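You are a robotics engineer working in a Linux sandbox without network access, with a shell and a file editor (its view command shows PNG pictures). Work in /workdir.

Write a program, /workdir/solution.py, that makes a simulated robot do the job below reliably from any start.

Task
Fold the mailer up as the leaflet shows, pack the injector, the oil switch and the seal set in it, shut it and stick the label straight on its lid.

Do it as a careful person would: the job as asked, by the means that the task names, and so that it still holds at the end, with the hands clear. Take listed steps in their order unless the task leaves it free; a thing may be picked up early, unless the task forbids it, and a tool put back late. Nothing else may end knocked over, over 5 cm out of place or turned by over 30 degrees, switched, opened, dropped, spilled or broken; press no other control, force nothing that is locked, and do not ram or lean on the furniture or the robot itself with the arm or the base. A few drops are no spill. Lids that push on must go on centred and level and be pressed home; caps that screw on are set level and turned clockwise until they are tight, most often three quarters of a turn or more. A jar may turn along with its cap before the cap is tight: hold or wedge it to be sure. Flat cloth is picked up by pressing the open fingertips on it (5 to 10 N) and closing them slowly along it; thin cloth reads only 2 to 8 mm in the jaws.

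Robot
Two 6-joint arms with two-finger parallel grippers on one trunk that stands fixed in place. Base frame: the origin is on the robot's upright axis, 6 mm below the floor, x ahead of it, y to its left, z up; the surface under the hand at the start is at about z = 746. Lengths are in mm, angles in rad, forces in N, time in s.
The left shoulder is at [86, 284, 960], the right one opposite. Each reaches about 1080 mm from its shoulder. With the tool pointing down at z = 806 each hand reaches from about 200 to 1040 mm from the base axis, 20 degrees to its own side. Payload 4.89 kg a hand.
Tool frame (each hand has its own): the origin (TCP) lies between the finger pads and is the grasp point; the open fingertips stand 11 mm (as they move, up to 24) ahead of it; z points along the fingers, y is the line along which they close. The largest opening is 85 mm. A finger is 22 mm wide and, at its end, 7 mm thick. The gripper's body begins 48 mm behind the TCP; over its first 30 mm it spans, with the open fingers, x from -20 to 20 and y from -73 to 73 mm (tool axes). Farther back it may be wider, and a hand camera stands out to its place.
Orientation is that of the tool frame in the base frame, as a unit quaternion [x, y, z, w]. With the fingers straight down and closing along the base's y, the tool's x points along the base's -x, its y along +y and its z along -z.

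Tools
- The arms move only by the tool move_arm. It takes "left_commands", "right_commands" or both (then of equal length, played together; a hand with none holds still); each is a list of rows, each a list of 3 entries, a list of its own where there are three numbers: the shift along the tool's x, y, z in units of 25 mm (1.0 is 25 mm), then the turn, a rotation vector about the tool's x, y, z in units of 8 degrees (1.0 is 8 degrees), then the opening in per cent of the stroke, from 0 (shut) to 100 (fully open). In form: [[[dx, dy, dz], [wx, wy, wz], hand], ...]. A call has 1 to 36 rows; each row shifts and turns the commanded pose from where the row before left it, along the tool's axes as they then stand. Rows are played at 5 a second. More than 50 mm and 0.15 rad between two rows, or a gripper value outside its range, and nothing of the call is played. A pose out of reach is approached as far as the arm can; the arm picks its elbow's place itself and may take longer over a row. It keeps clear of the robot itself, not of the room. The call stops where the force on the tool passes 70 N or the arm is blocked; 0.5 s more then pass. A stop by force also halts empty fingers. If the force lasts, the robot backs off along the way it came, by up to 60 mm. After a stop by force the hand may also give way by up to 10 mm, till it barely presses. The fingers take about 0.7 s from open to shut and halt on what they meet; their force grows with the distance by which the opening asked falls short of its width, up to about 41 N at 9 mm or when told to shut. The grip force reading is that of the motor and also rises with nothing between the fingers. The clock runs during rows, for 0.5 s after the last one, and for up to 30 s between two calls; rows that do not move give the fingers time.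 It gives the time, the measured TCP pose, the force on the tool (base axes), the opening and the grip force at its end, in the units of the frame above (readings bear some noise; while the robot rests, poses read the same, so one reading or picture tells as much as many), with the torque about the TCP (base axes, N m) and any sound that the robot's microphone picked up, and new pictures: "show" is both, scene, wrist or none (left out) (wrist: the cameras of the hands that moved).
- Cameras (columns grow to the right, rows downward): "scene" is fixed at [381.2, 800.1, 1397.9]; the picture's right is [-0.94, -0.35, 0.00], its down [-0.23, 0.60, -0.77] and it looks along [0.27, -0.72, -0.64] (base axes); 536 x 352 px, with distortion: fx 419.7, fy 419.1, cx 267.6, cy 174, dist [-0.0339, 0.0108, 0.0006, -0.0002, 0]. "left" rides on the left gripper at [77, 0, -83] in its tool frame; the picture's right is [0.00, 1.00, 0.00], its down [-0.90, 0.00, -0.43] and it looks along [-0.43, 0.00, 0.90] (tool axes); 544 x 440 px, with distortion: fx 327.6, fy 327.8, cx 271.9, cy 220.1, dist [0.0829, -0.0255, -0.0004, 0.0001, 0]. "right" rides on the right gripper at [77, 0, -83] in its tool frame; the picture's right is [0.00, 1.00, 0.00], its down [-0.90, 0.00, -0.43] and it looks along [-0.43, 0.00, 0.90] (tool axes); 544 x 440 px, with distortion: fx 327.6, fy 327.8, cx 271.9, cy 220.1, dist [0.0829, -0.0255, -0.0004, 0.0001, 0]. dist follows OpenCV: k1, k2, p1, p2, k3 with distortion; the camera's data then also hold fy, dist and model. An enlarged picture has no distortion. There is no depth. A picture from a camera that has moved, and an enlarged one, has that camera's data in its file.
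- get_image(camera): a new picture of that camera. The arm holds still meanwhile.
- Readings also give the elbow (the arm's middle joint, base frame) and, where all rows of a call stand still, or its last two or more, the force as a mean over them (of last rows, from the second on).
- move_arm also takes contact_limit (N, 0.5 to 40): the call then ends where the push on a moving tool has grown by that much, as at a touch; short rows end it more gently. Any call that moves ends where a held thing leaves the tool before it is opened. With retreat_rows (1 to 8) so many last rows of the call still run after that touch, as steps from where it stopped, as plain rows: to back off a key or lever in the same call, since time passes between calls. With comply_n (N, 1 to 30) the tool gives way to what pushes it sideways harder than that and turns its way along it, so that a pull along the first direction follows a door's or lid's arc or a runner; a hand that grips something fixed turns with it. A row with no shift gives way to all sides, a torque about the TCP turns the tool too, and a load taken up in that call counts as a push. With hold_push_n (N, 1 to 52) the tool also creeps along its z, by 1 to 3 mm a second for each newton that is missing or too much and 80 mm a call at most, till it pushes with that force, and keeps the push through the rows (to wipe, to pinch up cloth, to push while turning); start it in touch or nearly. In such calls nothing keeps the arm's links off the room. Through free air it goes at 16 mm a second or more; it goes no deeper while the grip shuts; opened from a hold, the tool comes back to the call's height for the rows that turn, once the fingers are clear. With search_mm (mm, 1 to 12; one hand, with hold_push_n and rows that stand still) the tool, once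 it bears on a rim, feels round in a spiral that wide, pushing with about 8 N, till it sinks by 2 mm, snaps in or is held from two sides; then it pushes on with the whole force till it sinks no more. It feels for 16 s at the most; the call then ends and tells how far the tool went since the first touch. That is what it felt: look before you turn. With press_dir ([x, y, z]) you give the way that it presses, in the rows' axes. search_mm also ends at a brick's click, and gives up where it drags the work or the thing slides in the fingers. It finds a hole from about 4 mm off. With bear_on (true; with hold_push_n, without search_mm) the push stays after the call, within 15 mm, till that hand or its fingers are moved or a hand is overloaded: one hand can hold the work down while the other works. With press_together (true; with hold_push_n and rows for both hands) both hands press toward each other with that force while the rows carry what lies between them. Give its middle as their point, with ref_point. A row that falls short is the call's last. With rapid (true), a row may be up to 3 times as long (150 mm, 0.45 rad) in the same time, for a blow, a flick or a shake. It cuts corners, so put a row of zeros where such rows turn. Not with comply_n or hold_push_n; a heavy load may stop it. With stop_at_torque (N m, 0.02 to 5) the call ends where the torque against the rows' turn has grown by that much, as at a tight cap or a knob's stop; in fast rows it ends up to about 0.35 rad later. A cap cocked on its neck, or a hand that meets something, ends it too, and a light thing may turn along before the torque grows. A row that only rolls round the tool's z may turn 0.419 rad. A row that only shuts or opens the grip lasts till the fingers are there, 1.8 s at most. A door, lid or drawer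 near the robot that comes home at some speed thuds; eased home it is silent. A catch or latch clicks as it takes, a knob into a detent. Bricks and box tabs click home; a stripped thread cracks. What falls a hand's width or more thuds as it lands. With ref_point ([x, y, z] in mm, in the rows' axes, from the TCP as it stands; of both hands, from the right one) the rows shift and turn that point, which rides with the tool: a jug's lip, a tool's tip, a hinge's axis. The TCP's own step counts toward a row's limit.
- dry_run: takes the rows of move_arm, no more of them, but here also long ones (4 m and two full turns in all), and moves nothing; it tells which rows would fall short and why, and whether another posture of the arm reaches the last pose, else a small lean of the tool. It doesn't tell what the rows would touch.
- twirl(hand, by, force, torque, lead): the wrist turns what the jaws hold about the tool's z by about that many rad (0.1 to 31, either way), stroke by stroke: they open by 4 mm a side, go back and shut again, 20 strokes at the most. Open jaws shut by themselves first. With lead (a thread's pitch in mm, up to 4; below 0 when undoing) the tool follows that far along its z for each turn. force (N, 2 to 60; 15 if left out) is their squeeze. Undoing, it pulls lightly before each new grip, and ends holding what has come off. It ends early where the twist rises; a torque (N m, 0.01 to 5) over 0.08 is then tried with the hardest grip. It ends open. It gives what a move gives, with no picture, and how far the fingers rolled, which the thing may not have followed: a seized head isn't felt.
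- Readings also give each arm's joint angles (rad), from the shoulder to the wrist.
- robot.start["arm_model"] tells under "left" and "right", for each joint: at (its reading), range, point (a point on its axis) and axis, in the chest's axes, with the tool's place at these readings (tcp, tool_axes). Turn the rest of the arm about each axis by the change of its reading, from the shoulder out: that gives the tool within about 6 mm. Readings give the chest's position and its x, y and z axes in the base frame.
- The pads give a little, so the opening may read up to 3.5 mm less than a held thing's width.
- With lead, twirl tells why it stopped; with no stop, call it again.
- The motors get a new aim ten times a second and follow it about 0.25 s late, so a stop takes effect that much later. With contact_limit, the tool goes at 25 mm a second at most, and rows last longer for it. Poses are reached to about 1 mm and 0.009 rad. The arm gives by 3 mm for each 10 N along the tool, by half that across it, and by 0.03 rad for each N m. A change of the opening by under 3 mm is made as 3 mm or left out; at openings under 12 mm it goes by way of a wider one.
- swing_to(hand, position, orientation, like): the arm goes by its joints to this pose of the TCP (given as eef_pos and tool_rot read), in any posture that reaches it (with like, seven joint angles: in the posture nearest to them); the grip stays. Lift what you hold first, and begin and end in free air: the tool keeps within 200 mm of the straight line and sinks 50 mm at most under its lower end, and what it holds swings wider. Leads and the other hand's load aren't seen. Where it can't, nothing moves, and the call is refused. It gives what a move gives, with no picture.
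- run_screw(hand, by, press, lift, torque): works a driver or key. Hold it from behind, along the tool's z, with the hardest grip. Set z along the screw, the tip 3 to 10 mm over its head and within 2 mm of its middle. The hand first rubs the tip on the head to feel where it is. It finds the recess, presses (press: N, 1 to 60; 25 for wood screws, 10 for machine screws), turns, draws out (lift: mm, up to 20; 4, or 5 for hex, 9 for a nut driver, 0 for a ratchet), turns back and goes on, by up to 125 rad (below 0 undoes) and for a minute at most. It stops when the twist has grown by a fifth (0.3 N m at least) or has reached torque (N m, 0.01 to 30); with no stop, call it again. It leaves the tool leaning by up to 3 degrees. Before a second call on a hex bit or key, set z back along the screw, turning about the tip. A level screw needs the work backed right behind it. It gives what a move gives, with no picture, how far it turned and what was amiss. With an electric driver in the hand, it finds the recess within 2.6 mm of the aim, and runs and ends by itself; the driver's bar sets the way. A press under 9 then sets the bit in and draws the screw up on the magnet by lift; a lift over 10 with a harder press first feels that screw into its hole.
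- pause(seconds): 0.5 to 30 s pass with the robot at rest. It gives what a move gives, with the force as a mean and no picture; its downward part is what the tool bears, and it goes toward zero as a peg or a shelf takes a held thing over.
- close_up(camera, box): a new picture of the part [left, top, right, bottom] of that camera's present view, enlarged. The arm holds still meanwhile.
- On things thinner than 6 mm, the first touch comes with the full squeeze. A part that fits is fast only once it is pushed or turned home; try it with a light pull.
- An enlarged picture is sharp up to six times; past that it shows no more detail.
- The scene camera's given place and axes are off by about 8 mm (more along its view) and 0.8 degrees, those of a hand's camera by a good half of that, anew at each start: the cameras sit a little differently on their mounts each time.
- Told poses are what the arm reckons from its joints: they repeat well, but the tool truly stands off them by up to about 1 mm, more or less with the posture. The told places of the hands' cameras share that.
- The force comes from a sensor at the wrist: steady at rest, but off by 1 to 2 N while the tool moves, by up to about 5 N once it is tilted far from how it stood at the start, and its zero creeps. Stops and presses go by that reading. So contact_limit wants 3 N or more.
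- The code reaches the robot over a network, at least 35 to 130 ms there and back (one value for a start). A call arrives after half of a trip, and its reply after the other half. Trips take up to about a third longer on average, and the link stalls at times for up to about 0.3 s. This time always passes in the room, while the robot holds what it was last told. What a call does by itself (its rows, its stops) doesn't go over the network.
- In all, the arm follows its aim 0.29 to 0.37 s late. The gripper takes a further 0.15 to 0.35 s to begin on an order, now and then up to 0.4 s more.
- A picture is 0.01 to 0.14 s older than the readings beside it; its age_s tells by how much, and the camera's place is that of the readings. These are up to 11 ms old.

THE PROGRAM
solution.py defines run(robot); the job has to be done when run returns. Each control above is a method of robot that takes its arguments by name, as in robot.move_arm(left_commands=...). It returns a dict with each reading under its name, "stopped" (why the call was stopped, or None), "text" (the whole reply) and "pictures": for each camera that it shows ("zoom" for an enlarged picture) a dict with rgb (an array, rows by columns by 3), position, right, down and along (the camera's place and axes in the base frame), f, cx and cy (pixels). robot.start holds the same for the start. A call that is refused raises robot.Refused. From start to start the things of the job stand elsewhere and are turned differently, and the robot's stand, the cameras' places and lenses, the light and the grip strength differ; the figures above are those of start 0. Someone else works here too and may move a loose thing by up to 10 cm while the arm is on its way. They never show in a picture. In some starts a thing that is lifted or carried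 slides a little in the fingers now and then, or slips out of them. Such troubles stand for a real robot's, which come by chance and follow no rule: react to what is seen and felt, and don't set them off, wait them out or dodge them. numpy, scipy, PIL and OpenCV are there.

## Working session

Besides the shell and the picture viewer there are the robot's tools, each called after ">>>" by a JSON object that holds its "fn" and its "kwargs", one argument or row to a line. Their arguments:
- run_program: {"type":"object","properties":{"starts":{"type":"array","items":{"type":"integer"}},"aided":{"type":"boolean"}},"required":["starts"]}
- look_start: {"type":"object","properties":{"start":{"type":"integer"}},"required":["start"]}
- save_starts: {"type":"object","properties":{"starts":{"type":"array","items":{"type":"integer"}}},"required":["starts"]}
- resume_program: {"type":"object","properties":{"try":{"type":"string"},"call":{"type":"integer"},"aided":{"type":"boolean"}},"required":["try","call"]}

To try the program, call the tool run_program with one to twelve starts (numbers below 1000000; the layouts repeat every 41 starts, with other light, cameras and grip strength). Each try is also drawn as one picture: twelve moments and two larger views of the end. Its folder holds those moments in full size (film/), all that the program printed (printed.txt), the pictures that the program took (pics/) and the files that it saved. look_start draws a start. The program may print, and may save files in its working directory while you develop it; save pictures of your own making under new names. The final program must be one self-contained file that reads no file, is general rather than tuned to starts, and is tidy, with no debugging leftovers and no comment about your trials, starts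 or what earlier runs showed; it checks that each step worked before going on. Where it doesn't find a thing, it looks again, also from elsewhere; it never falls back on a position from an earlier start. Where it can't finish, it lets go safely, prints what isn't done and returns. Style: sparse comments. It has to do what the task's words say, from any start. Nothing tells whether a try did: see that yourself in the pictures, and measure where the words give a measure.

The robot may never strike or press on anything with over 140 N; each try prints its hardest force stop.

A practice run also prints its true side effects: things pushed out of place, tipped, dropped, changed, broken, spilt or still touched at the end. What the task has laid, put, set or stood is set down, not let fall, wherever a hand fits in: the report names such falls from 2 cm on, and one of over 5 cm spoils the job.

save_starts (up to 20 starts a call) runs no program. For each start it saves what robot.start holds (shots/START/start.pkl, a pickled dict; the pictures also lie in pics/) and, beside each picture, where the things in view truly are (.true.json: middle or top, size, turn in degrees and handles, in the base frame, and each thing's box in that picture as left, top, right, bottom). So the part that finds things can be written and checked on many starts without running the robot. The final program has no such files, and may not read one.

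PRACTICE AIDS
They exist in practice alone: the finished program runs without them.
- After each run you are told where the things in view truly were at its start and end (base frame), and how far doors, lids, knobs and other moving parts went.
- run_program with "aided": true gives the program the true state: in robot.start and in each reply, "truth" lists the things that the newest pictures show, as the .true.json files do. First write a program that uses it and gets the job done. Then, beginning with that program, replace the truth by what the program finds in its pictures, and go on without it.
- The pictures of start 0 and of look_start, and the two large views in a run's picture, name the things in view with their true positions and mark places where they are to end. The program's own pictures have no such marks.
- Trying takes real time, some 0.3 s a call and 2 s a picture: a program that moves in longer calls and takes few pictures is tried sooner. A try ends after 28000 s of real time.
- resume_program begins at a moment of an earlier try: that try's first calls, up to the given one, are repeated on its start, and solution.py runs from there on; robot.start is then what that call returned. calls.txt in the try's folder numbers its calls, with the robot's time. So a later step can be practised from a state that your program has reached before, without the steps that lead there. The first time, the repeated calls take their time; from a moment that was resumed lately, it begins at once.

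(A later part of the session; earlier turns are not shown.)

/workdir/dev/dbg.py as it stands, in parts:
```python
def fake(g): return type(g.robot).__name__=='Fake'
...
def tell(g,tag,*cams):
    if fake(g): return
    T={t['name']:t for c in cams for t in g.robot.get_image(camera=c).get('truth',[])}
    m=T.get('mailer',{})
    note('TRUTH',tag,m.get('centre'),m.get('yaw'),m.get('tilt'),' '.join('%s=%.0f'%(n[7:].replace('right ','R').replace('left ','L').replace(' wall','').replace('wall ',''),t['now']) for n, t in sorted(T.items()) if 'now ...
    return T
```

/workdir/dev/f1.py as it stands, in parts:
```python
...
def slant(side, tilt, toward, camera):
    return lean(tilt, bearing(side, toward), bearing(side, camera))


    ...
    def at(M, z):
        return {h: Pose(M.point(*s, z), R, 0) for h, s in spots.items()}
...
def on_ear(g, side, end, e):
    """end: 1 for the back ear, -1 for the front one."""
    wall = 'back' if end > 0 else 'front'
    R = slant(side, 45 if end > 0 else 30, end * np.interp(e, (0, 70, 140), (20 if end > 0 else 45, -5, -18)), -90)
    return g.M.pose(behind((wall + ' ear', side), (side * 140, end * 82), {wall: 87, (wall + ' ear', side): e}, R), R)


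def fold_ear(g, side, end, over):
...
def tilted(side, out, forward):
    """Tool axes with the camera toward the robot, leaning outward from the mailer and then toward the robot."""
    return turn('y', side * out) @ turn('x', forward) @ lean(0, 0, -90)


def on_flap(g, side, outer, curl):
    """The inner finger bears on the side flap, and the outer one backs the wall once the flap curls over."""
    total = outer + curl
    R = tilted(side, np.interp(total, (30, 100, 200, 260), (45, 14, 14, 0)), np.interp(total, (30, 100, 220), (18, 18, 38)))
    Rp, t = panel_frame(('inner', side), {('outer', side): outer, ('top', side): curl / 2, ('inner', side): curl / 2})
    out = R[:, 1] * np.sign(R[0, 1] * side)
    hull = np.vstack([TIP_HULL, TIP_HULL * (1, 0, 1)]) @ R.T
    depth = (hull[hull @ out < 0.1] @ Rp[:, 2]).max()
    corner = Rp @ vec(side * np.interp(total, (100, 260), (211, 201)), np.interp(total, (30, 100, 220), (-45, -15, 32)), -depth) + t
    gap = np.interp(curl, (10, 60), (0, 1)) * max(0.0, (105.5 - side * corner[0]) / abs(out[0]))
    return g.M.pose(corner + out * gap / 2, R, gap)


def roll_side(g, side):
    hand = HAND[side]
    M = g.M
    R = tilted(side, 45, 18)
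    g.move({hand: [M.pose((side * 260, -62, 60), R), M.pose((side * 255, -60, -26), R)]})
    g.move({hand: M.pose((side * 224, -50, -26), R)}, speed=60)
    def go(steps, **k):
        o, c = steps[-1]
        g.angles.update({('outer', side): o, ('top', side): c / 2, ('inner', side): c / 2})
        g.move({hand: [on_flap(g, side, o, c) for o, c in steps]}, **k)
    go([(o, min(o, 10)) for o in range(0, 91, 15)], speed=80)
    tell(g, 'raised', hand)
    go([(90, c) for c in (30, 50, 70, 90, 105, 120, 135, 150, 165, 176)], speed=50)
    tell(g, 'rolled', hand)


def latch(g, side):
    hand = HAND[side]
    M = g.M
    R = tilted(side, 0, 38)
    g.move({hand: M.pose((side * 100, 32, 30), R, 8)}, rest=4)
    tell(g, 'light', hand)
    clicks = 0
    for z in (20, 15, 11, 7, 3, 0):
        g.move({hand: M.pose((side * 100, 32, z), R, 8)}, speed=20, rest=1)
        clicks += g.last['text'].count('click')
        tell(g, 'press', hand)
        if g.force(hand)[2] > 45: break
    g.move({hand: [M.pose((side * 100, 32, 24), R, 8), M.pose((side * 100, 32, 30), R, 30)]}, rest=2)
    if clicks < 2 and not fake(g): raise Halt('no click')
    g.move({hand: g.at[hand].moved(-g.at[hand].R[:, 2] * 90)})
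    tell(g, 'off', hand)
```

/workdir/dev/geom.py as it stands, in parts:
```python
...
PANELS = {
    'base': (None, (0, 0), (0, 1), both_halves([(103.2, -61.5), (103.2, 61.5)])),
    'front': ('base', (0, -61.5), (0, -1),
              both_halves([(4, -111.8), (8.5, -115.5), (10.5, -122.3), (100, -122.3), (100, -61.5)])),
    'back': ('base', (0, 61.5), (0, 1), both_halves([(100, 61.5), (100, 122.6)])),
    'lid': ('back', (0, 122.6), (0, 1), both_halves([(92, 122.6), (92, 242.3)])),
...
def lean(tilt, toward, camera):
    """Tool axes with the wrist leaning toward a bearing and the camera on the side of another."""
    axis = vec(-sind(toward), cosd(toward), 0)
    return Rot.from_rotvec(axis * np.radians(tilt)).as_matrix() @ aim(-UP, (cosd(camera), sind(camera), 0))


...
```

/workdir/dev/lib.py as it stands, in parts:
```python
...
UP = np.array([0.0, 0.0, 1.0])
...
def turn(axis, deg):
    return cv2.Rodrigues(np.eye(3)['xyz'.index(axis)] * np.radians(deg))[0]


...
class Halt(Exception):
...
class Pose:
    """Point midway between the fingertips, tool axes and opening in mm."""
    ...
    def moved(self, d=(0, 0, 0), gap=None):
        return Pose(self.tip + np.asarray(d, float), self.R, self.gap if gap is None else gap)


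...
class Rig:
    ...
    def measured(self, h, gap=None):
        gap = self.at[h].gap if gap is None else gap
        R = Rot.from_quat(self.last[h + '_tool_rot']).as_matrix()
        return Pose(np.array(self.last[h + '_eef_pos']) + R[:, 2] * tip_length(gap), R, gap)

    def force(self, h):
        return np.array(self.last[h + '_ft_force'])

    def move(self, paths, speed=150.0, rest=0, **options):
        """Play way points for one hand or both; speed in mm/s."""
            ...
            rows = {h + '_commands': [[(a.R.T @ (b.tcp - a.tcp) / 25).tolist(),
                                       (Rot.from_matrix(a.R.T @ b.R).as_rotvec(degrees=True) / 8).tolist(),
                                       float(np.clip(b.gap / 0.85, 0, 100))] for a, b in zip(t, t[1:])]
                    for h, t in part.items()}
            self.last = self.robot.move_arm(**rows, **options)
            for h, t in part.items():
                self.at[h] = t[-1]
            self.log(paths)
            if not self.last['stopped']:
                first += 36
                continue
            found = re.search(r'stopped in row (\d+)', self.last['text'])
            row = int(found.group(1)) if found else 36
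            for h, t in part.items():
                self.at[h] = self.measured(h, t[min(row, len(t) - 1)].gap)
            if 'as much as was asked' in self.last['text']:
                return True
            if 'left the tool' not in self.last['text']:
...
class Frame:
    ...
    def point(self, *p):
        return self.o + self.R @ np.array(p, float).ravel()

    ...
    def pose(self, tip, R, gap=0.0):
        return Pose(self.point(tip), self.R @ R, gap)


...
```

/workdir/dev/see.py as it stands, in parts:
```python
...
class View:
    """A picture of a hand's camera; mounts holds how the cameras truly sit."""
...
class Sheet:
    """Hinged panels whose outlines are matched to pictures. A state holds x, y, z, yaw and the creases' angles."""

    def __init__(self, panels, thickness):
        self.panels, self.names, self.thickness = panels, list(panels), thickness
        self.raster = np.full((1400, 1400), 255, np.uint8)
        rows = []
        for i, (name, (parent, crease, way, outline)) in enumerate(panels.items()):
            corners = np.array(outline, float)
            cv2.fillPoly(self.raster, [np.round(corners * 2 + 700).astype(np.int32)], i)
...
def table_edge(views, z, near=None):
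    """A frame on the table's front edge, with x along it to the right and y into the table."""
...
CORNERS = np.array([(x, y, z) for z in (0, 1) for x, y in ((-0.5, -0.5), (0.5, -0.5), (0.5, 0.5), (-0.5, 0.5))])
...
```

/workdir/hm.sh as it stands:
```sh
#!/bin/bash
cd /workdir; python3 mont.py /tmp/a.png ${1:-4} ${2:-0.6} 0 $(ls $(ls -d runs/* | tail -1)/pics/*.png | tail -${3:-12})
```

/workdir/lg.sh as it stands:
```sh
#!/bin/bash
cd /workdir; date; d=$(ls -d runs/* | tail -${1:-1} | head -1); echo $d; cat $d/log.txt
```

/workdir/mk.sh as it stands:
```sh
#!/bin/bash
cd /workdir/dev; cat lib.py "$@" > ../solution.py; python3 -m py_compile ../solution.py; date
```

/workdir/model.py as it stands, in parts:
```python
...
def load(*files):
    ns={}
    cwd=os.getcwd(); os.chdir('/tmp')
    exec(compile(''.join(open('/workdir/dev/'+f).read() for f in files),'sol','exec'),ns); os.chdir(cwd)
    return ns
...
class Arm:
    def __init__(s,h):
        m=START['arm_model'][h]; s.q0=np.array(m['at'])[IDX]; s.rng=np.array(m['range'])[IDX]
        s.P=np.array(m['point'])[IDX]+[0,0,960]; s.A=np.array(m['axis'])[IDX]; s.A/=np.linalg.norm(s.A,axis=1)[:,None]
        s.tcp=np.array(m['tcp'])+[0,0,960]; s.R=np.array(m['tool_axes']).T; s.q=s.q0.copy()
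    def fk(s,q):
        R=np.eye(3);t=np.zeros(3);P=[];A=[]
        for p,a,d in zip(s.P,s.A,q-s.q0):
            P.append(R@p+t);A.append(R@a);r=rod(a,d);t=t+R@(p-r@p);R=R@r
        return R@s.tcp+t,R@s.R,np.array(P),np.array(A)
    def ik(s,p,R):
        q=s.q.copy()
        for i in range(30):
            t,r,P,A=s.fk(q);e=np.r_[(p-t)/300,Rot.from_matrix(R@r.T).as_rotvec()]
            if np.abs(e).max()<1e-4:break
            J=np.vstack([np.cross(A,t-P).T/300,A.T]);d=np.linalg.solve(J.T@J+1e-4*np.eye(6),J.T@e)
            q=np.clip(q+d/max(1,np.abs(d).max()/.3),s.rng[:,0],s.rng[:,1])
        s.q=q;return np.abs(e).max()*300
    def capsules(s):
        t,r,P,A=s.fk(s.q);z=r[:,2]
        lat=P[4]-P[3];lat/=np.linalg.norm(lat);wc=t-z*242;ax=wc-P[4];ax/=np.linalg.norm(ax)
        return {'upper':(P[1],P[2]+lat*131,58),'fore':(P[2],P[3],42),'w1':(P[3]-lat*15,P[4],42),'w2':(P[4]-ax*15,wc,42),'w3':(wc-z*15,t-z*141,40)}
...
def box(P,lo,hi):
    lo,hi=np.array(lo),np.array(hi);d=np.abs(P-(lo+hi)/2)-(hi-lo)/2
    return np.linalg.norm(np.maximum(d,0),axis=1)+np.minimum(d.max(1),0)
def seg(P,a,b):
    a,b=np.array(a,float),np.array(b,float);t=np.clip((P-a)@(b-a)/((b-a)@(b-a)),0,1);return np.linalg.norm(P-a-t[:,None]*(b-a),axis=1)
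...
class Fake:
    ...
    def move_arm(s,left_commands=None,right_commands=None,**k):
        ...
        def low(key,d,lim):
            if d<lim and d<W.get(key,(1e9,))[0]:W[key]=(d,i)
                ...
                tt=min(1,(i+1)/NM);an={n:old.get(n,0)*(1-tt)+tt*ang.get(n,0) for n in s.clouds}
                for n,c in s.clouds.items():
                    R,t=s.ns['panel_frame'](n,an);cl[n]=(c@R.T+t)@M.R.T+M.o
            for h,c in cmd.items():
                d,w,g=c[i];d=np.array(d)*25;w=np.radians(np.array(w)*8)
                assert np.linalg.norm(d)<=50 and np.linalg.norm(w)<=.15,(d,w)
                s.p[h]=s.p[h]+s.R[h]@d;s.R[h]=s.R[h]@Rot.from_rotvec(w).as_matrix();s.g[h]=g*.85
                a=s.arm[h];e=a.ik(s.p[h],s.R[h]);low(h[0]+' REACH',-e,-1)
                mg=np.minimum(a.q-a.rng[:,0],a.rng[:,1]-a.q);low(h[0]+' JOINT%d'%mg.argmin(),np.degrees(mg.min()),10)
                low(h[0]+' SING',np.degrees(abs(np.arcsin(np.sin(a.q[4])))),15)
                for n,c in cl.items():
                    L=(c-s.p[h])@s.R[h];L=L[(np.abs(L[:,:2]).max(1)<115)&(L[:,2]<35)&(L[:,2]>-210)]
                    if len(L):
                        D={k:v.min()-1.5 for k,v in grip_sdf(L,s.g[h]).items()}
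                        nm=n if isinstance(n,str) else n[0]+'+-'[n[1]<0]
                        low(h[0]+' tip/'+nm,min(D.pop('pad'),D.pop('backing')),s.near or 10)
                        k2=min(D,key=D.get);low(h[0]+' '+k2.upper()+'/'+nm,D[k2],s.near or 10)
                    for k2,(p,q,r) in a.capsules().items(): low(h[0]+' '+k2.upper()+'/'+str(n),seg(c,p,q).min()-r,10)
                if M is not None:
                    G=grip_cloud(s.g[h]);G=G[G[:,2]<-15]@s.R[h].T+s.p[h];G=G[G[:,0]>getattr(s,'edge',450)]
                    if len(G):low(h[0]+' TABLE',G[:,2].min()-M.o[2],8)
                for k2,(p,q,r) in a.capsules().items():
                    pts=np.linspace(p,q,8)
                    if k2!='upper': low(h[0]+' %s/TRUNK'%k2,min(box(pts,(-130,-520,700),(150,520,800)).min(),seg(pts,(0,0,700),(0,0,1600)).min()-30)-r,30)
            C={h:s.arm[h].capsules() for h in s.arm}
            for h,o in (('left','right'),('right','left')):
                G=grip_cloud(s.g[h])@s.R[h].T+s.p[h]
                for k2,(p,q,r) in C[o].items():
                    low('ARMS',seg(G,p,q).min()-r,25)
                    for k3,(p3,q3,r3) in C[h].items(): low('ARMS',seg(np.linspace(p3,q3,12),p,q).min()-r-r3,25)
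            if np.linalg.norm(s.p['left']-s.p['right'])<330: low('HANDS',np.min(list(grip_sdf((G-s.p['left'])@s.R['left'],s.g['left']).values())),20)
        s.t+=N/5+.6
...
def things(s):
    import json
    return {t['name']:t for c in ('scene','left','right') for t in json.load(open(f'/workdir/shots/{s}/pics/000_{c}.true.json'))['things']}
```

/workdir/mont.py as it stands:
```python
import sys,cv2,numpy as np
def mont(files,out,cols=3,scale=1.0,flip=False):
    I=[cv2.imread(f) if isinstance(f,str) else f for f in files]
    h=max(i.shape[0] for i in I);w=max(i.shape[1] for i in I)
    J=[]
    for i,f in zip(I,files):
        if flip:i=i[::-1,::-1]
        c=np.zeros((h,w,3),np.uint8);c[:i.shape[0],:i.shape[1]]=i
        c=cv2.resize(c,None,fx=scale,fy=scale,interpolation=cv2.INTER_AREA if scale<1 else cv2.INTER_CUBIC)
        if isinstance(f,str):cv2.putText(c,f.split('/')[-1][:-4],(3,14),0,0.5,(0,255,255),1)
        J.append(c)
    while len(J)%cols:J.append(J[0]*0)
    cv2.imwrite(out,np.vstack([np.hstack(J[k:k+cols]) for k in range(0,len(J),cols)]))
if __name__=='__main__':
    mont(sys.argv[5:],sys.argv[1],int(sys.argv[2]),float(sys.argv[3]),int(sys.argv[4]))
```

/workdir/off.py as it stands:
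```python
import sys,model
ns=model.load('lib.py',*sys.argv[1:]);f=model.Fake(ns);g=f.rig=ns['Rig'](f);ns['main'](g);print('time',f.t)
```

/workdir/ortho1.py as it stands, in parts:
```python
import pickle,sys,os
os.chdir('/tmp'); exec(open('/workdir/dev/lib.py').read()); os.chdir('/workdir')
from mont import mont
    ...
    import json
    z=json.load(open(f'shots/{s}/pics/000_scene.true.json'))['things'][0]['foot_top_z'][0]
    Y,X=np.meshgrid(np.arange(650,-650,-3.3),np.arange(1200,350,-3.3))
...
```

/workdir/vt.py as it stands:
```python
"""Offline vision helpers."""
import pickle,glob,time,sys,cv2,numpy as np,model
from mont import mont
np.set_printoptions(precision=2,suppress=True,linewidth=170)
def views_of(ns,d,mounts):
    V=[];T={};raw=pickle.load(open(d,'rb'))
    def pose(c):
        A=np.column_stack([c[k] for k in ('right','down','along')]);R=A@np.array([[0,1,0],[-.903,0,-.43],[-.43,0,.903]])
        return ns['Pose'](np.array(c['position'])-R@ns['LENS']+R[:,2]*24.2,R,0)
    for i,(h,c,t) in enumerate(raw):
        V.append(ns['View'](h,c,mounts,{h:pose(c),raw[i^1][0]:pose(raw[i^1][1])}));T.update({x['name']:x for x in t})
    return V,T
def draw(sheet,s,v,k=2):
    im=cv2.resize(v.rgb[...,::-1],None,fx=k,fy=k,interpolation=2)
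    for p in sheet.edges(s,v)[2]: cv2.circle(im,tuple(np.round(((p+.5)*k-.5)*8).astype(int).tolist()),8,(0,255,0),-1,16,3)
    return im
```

```bash
cd /workdir && python3 - <<'E'
s=open('model.py').read()
s=s.replace("s.q=s.q0.copy()\n","s.q=s.q0.copy(); s.rng[2,1]=np.radians(159)\n",1)
s=s.replace("low(h[0]+' JOINT%d'%mg.argmin(),np.degrees(mg.min()),10)","low(h[0]+' JOINT%d'%mg.argmin(),np.degrees(mg.min()),4)\n                P=a.fk(a.q)[2];low(h[0]+' SHOULDER',min(min(seg(np.linspace(p,q,6),P[0]-[0,0,160],P[0]).min(),seg(np.linspace(p,q,6),P[0],P[1]).min())-r for k,(p,q,r) in a.capsules().items() if k[0]=='w')-125,8)")
s=s.replace("seg(pts,(0,0,700),(0,0,1600)).min()-30)-r,30)","seg(pts,(0,0,700),(0,0,1600)).min()-30)-r-35,10)")
open('model.py','w').write(s)
s=open('dev/f1.py').read()
s=s.replace("(45, 14, 14, 0)), np.interp(total, (30, 100, 220), (18, 18, 38))","(36, 14, 14, 0)), np.interp(total, (30, 100, 220), (30, 25, 38))").replace("tilted(side, 45, 18)","tilted(side, 36, 30)")
s=s.replace("(20 if end > 0 else 45, -5, -18)","(20, -5, -18)")
s=s.replace("for z in (20, 15, 11, 7, 3, 0):","for z in (7, 2, -2, -6):").replace("if g.force(hand)[2] > 45: break","if g.force(hand)[2] > 45 or clicks > 1: break")
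open('dev/f1.py','w').write(s)
s=open('dev/lib.py').read()
s=s.replace("""            if not self.last['stopped']:
""","""            if 'out of reach' in self.last['text']:
                raise Halt('out of reach')
            if not self.last['stopped']:
""")
open('dev/lib.py','w').write(s)
E
cat > dev/e8.py <<'E'

def main(g):
    g.angles={'front':88,'back':88,('outer',1):90,('top',1):90,('inner',1):90,('front ear',1):90,('back ear',1):90,('back ear',-1):80}
    M=g.M=Frame((475,10,746),-90)
    if fake(g): g.move({'right':M.pose((100,0,28),lean(0,0,-90),9),'left':M.pose((-182,40,70),slant(-1,45,0,-90))}); print('---')
    g.move({'left':g.at['left'].moved(UP*25)},rest=2); g.at['left']=g.measured('left')
    fold_ear(g,-1,-1,135)
    roll_side(g,-1)
    latch(g,-1)
    tell(g,'end','left','right','scene')
E
python3 off.py geom.py f1.py dbg.py e8.py | grep -v latch| cut -c1-150;  ./mk.sh geom.py f1.py dbg.py e8.py; grep -E " 20[4-9]\." runs/025_start0/calls.txt
```

```text
main:3 (11) r LINK/tuck -8@5; r KNUCKLE/lid -8@5; r LINK/wing+ -8@5; r LINK/lid -8@6; r PALM/tuck -10@6; r BODY/tuck -1@7; r W3/tuck 8@7; r PALM/wing+
---
fold_ear:4<main:5 (8) l SHOULDER 4@5
fold_ear:6<main:5 (31) l LINK/back ear- 3@9
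fold_ear:9<main:5 (6) l LINK/back ear- 3@0
roll_side:4<main:6 (7) l JOINT2 0@2; l SHOULDER -57@6; l REACH -83@3; l fore/TRUNK -22@6; l w1/TRUNK -22@6; l w2/TRUNK 3@6
roll_side:5<main:6 (3) l REACH -32@0; l JOINT2 0@0; l SHOULDER -56@0; l fore/TRUNK -20@0; l w1/TRUNK -21@0; l w2/TRUNK -1@2
go:3<roll_side:10 (14) l REACH -33@3; l JOINT2 0@0; l SHOULDER -46@0; l KNUCKLE/inner- -3@0; l fore/TRUNK -5@0; l w1/TRUNK -7@0; l w2/TRUNK 3@0
go:3<roll_side:12 (16) l LINK/outer- 2@15; l LINK/top- 2@15; l LINK/inner- 4@15
time 35.800000000000004
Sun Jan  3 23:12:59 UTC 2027
113 204.1 s move_arm
114 204.2 s get_image
115 206.2 s move_arm
116 207.5 s move_arm
117 207.6 s get_image
118 209.5 s move_arm
```

```bash
cd /workdir && cat >> model.py <<'E'
def feasible(a,pose):
    e=a.ik(pose.tcp,pose.R);P=a.fk(a.q)[2];C=a.capsules()
    if e>1: return False
    for k,(p,q,r) in C.items():
        pts=np.linspace(p,q,8)
        if k[0]=='w' and min(seg(pts,P[0]-[0,0,160],P[0]).min(),seg(pts,P[0],P[1]).min())-r<125: return False
        if k!='upper' and box(pts,(-130,-520,700),(150,520,800)).min()-r<35: return False
    return True
E
cat > /tmp/d.py <<'E'
import sys;sys.path.insert(0,'/workdir')
import model,numpy as np
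ns=model.load('lib.py','geom.py','f1.py');globals().update({k:ns[k] for k in ns if k[0]!='_'})
for o in (15,25,35,45):
    line='out %d'%o
    for f in (-10,0,15,30):
        line+=' | f%d'%f
        for y in (130,180,230):
            a=model.Arm('left');R=turn('z',-90)@tilted(-1,o,f)
            for x in range(650,200,-10):
                if not model.feasible(a,Pose((x,y,710),R,0)):break
            line+=' %d'%(x+10)
    print(line)
E
python3 /tmp/d.py
```

```text
out 15 | f-10 240 280 300 | f0 280 330 350 | f15 340 380 410 | f30 410 420 450
out 25 | f-10 270 300 320 | f0 320 350 370 | f15 370 410 430 | f30 440 440 470
out 35 | f-10 300 310 320 | f0 340 360 370 | f15 390 420 440 | f30 450 460 480
out 45 | f-10 300 310 310 | f0 350 370 370 | f15 410 430 440 | f30 460 480 490
```

```bash
cd /workdir
python3 - <<'E'
s=open('dev/f1.py').read()
s=s.replace("(36, 14, 14, 0)), np.interp(total, (30, 100, 220), (30, 25, 38))","(32, 14, 14, 0)), np.interp(total, (30, 100, 220), (-12, 15, 38))").replace("tilted(side, 36, 30)","tilted(side, 32, -12)")
s=s.replace("[M.pose((side * 260, -62, 60), R), M.pose((side * 255, -60, -26), R)]","[M.pose((side * 255, -55, 60), R), M.pose((side * 250, -55, -22), R)]").replace("(side * 224, -50, -26)","(side * 232, -52, -22)").replace("(-45, -15, 32)","(-50, -15, 32)")
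open('dev/f1.py','w').write(s)
E
python3 off.py geom.py f1.py dbg.py e8.py | grep -v latch| tail -n +3| cut -c1-150;  ./mk.sh geom.py f1.py dbg.py e8.py
```

```text
fold_ear:4<main:5 (8) l SHOULDER 4@5
fold_ear:6<main:5 (31) l LINK/back ear- 3@9
fold_ear:9<main:5 (6) l LINK/back ear- 3@0
go:3<roll_side:10 (15) l KNUCKLE/inner- -8@2; l TABLE 5@0; l LINK/inner- -2@4
go:3<roll_side:12 (15) l LINK/outer- 2@14; l LINK/top- 2@14; l LINK/inner- 4@14
time 35.6
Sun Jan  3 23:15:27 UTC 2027
```

```bash
cd /workdir && sed -i 's/np.interp(total, (100, 260), (211, 201))/np.interp(total, (10, 60, 100, 260), (226, 213, 211, 201))/' dev/f1.py; python3 off.py geom.py f1.py dbg.py e8.py | grep -v latch| tail -n +6| cut -c1-150;  ./mk.sh geom.py f1.py dbg.py e8.py
```

```text
go:3<roll_side:10 (18) l TABLE 7@0
go:3<roll_side:12 (15) l LINK/outer- 2@14; l LINK/top- 2@14; l LINK/inner- 4@14
time 36.2
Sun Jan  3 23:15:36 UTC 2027
```

>>> {"fn": "resume_program", "kwargs": {
  "try": "025_start0",
  "call": 117,
  "aided": true
}}

```text
start 0: the program ran to its end; ended at 244 s after 28 calls; force stops 0; side effects: sk mailer left back ear is still touched; sk mailer right side is still touched; sk mailer right inner is still touched; picture: runs/027_start0/film.png
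truly, at the start (base frame, mm): mailer middle [641.0, 50.0, 747.0], turned -84.0 degrees; injector middle [866.0, 302.0, 757.0], turned -101.0 degrees; mailer inside top [645.0, 50.0, 749.0], turned -84.0 degrees; oil switch middle [706.0, 466.0, 762.0], turned 77.0 degrees; seal set middle [565.0, 402.0, 757.0], turned -169.0 degrees; label middle [681.0, -267.0, 821.0], turned -83.0 degrees; mailer right inner wall middle [662.0, -151.0, 747.0], turned to 0.0 degrees (shut 90.0, open 0.0); mailer right wall top middle [659.0, -117.0, 747.0], turned to 0.0 degrees (shut 90.0, open 0.0); label feeder middle [717.0, -262.0, 783.0], turned -83.0 degrees; mailer right outer wall middle [655.0, -84.0, 747.0], turned to 0.0 degrees (shut 90.0, open 0.0); mailer right front ear middle [564.0, -87.0, 747.0], turned to -0.0 degrees (shut 90.0, open 0.0); mailer right back ear middle [745.0, -68.0, 747.0], turned to 0.0 degrees (shut 90.0, open 0.0); mailer front wall middle [550.0, 40.0, 747.0], turned to 0.0 degrees (shut 90.0, open 0.0); mailer right lid wing middle [836.0, -45.0, 747.0], turned to 0.0 degrees (shut 90.0, open 0.0); mailer back wall middle [733.0, 59.0, 747.0], turned to -0.0 degrees (shut 90.0, open 0.0); mailer left inner wall middle [620.0, 250.0, 747.0], turned to 0.0 degrees (shut 90.0, open 0.0)
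truly, at the end (base frame, mm): mailer middle [475.0, 10.0, 748.0], turned -90.0 degrees; injector middle [866.0, 302.0, 757.0], turned -101.0 degrees; mailer inside top [479.0, 10.0, 749.0], turned -90.0 degrees; oil switch middle [706.0, 466.0, 762.0], turned 77.0 degrees; seal set middle [565.0, 402.0, 757.0], turned -169.0 degrees; label middle [681.0, -267.0, 821.0], turned -83.0 degrees; mailer right wall top middle [475.0, -90.0, 809.0], turned to 87.1 degrees (shut 90.0, open 0.0); mailer right inner wall middle [475.0, -87.0, 779.0], turned to 93.3 degrees (shut 90.0, open 0.0); mailer right outer wall middle [475.0, -93.0, 778.0], turned to 89.6 degrees (shut 90.0, open 0.0); mailer left back ear middle [518.0, 130.0, 777.0], turned to 42.5 degrees (shut 90.0, open 0.0); mailer right front ear middle [439.0, -90.0, 778.0], turned to 89.5 degrees (shut 90.0, open 0.0); mailer left front ear middle [439.0, 118.0, 778.0], turned to 72.8 degrees (shut 90.0, open 0.0); mailer left outer wall middle [475.0, 144.0, 749.0], turned to 2.7 degrees (shut 90.0, open 0.0); mailer left wall top middle [475.0, 178.0, 752.0], turned to 27.0 degrees (shut 90.0, open 0.0); mailer left lid wing middle [535.0, 125.0, 870.0], turned to -1.2 degrees (shut 90.0, open 0.0); mailer right lid wing middle [534.0, -105.0, 870.0], turned to -0.7 degrees (shut 90.0, open 0.0)
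truly, parts that move: mailer right inner wall turns from 90 (shut) to 0 (open) degrees: 0 at the start, 0 to 112.5 on the way, 93.3 at the end; mailer right wall top turns from 90 (shut) to 0 (open) degrees: 0 at the start, -0.1 to 88.9 on the way, 87.1 at the end; mailer right outer wall turns from 90 (shut) to 0 (open) degrees: 0 at the start, 0 to 90.3 on the way, 89.6 at the end; mailer right front ear turns from 90 (shut) to 0 (open) degrees: -0 at the start, -0 to 91.4 on the way, 89.5 at the end; mailer right back ear turns from 90 (shut) to 0 (open) degrees: 0 at the start, 0 to 91.5 on the way, 89.6 at the end; mailer front wall turns from 90 (shut) to 0 (open) degrees: 0 at the start, 0 to 88.1 on the way, 88.1 at the end; mailer right lid wing turns from 90 (shut) to 0 (open) degrees: 0 at the start, -0.7 to 0.5 on the way, -0.7 at the end; mailer back wall turns from 90 (shut) to 0 (open) degrees: -0 at the start, -0 to 88.1 on the way, 87.6 at the end
```

```bash
cd /workdir && ./lg.sh | cut -c1-170; ./hm.sh 5 0.5 15
```

```text
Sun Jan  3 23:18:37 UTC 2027
runs/027_start0
t=208.9 | l -181.7,42.9,93.9 e 0.2,-0.3,-0.4 0.0d F 0.5,2.1,-1.8 g 0.0
t=211.2 | l -126.9,-87.4,18.3 e -1.0,-0.2,-0.3 0.5d F 0.9,1.8,-1.0 g 0.0
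t=218.1 | l -79.1,-25.0,14.8 e -0.6,-0.3,-0.5 0.3d F 0.4,0.9,-1.4 g 0.0
TRUTH ear held [474.0, 10.0, 748.0] -90.0 0 Lback ear=78 Lfront ear=133 Rback ear=90 Rfront ear=90 Rinner=93 Router=90 Rtop=88
t=220.2 | l -130.9,-39.2,13.2 e -0.1,-0.1,-0.4 0.4d F 0.3,1.2,-0.2 g 0.0
t=221.5 | l -168.9,-38.8,78.2 e -0.6,0.5,-0.3 0.3d F 0.7,2.0,-1.4 g 0.0
TRUTH ear [475.0, 10.0, 748.0] -90.0 0 Lfront ear=76 Rback ear=90 Rfront ear=90 Rinner=93 Router=90 Rtop=88
t=223.8 | l -250.6,-54.5,-22.5 e -0.6,0.5,-0.5 0.5d F 1.4,2.1,-1.8 g 0.0
t=224.9 | l -233.9,-52.2,-21.4 e -1.9,-0.2,0.6 0.4d F -3.8,-2.8,0.4 g 0.0
t=229.2 | l -107.2,-14.6,110.4 e -0.6,0.4,-0.2 0.2d F 0.3,2.0,0.5 g 0.0
TRUTH raised [475.0, 10.0, 748.0] -90.0 0 back=88 Lback ear=78 Lfront ear=76 Llid wing=-1 Rback ear=90 Rfront ear=90 Rinner=93 Router=90 Rtop=87
t=233.2 | l -98.7,32.0,39.1 e 0.3,0.0,6.0 0.7d F -0.3,1.9,18.2 g 23.2
TRUTH rolled [480.0, 9.0, 747.0] -93.0 0 Lback ear=95 Lfront ear=76 Llid wing=-1 Louter=5 Ltop=27 Rback ear=90 Rfront ear=90 Rinner=93 Router=90 Rtop=87
t=235.0 | l -99.7,31.6,37.7 e 0.3,-0.4,7.7 0.8d F 0.0,0.0,22.5 g 23.2
TRUTH light [480.0, 9.0, 748.0] -93.0 0 Lback ear=91 Lfront ear=76 Llid wing=-1 Louter=5 Ltop=27 Rback ear=90 Rfront ear=90 Rinner=93 Router=90 Rtop=87
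t=237.2 | l -100.1,33.5,12.4 e -0.1,1.5,5.4 0.7d F -0.6,6.5,15.6 g 34.7
TRUTH press [475.0, 10.0, 748.0] -90.0 0 Lback ear=96 Lfront ear=76 Linner=-1 Louter=5 Ltop=27 Rback ear=90 Rfront ear=90 Rinner=93 Rlid wing=-1 Router=90 Rtop=87
t=238.7 | l -100.0,33.7,8.7 e 0.0,1.7,6.7 0.9d F 0.3,4.8,18.6 g 35.2
TRUTH press [475.0, 9.0, 747.0] -90.0 0 Lback ear=96 Lfront ear=74 Linner=-1 Louter=5 Ltop=27 Rback ear=90 Rfront ear=90 Rinner=93 Rlid wing=-1 Router=90 Rtop=87
t=239.9 | l -99.5,33.7,8.3 e 0.5,1.7,10.3 1.3d F -1.6,5.2,27.5 g 35.2
TRUTH press [475.0, 9.0, 747.0] -90.0 0 Lback ear=96 Lfront ear=74 Linner=-1 Louter=5 Ltop=27 Rback ear=90 Rfront ear=90 Rinner=93 Rlid wing=-1 Router=90 Rtop=87
t=241.1 | l -99.0,33.8,8.1 e 1.0,1.8,14.1 1.7d F -3.2,4.1,38.8 g 35.2
TRUTH press [475.0, 9.0, 747.0] -90.0 0 Lback ear=96 Lfront ear=74 Linner=-1 Louter=5 Ltop=27 Rback ear=90 Rfront ear=90 Rinner=93 Rlid wing=-1 Router=90 Rtop=87
t=242.8 | l -100.3,31.6,30.0 e -0.3,-0.4,-0.0 0.4d F 0.3,0.8,2.5 g 32.0 stopped in row 4 (left hand): the held thing left the tool; the commanded pose is now the measured
t=243.9 | l -100.5,32.1,29.1 e -0.5,0.1,-0.9 0.4d F 1.2,1.3,1.4 g 29.2
HALT no click
TRUTH  [475.0, 10.0, 748.0] -90.0 0 {'right wall top': 87.1, 'right inner wall': 93.3, 'right outer wall': 89.6, 'left back ear': 42.9, 'right back ear': 89.6, 'right fro
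```

View /tmp/a.png

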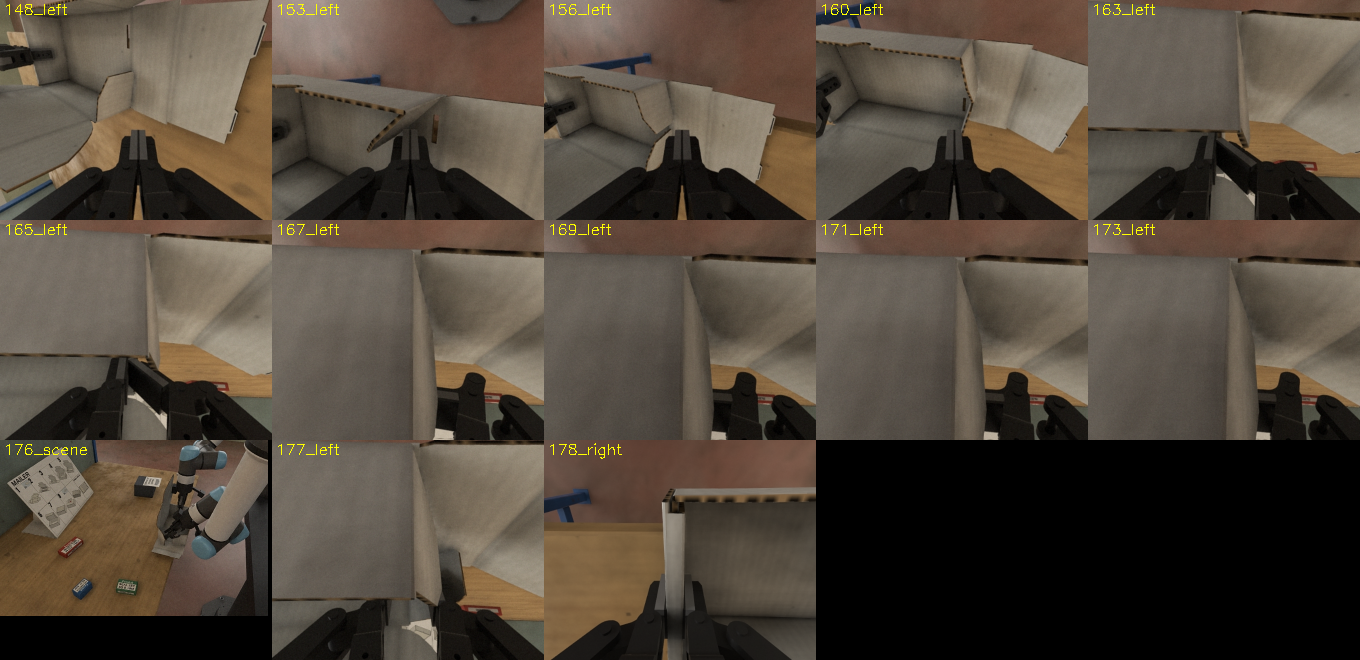

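```bash
cd /workdir
cat > /tmp/l.py <<'E'
import sys;sys.path.insert(0,'/workdir')
from vt import *
ns=model.load('lib.py','geom.py','see.py');globals().update({k:ns[k] for k in ns if k[0]!='_'})
ims=[];L={}
for s in range(26):
    T=model.things(s);st=pickle.load(open(f'/workdir/shots/{s}/start.pkl','rb'))
    z=[t['foot_top_z'][0] for n,t in T.items() if n in('mailer','injector','seal set','oil switch','label feeder')][0]
    V=[View(h,st['pictures'][h],{},{}) for h in ('scene','left','right')]
    E=table_edge(V,z);L[s]=dict(edge=(E.o[0],E.yaw),z=z,**{n:(*T[n]['centre'][:2],T[n]['yaw']) for n in ('mailer','injector','seal set','oil switch','label feeder','label') if n in T})
    im=np.full((190,300,3),255,'u1');px=lambda P:np.round(np.c_[(700-P[:,1])/4.5,(1200-P[:,0])/4.5]*8).astype('i4')
    cv2.polylines(im,[px(np.array([E.point(-800,0,0),E.point(800,0,0)])),px(np.array([E.point(-800,455,0),E.point(800,455,0)]))],0,(0,0,0),1,16,3)
    if 'mailer' in T:
        M=Frame(T['mailer']['centre'],T['mailer']['yaw'])
        for n,p in PANELS.items(): cv2.fillPoly(im,[px(np.array([M.point(*q,0) for q in p[3]]))],(120,120,120) if n=='base' else (190,190,190),16,3)
    for n,c in (('injector',(0,0,255)),('seal set',(0,180,0)),('oil switch',(255,0,0)),('label feeder',(0,0,0)),('label',(0,200,255))):
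        if n in T: F=Frame(T[n]['centre'],T[n]['yaw']);cv2.fillPoly(im,[px(np.array([F.point(q*T[n]['size']) for q in CORNERS[:4]]))],c,16,3)
    cv2.putText(im,'%d e%.0f'%(s,E.o[0]),(2,12),0,.45,(0,0,160));im[:,0]=im[0]=0;ims.append(im)
pickle.dump(L,open('/workdir/layouts.pkl','wb'));mont(ims,'/tmp/a.png',5)
print([(s,[n for n in ('mailer','injector','seal set','oil switch','label feeder','label') if n not in l]) for s,l in L.items() if len(l)<8])
E
python3 /tmp/l.py
```

```text
[(2, ['label feeder']), (3, ['label feeder']), (5, ['label feeder']), (6, ['label feeder']), (7, ['label feeder']), (9, ['label feeder']), (11, ['label feeder']), (15, ['label feeder']), (18, ['label feeder']), (19, ['label feeder']), (20, ['label feeder']), (21, ['label feeder']), (22, ['label feeder']), (23, ['label feeder']), (25, ['label feeder'])]
```

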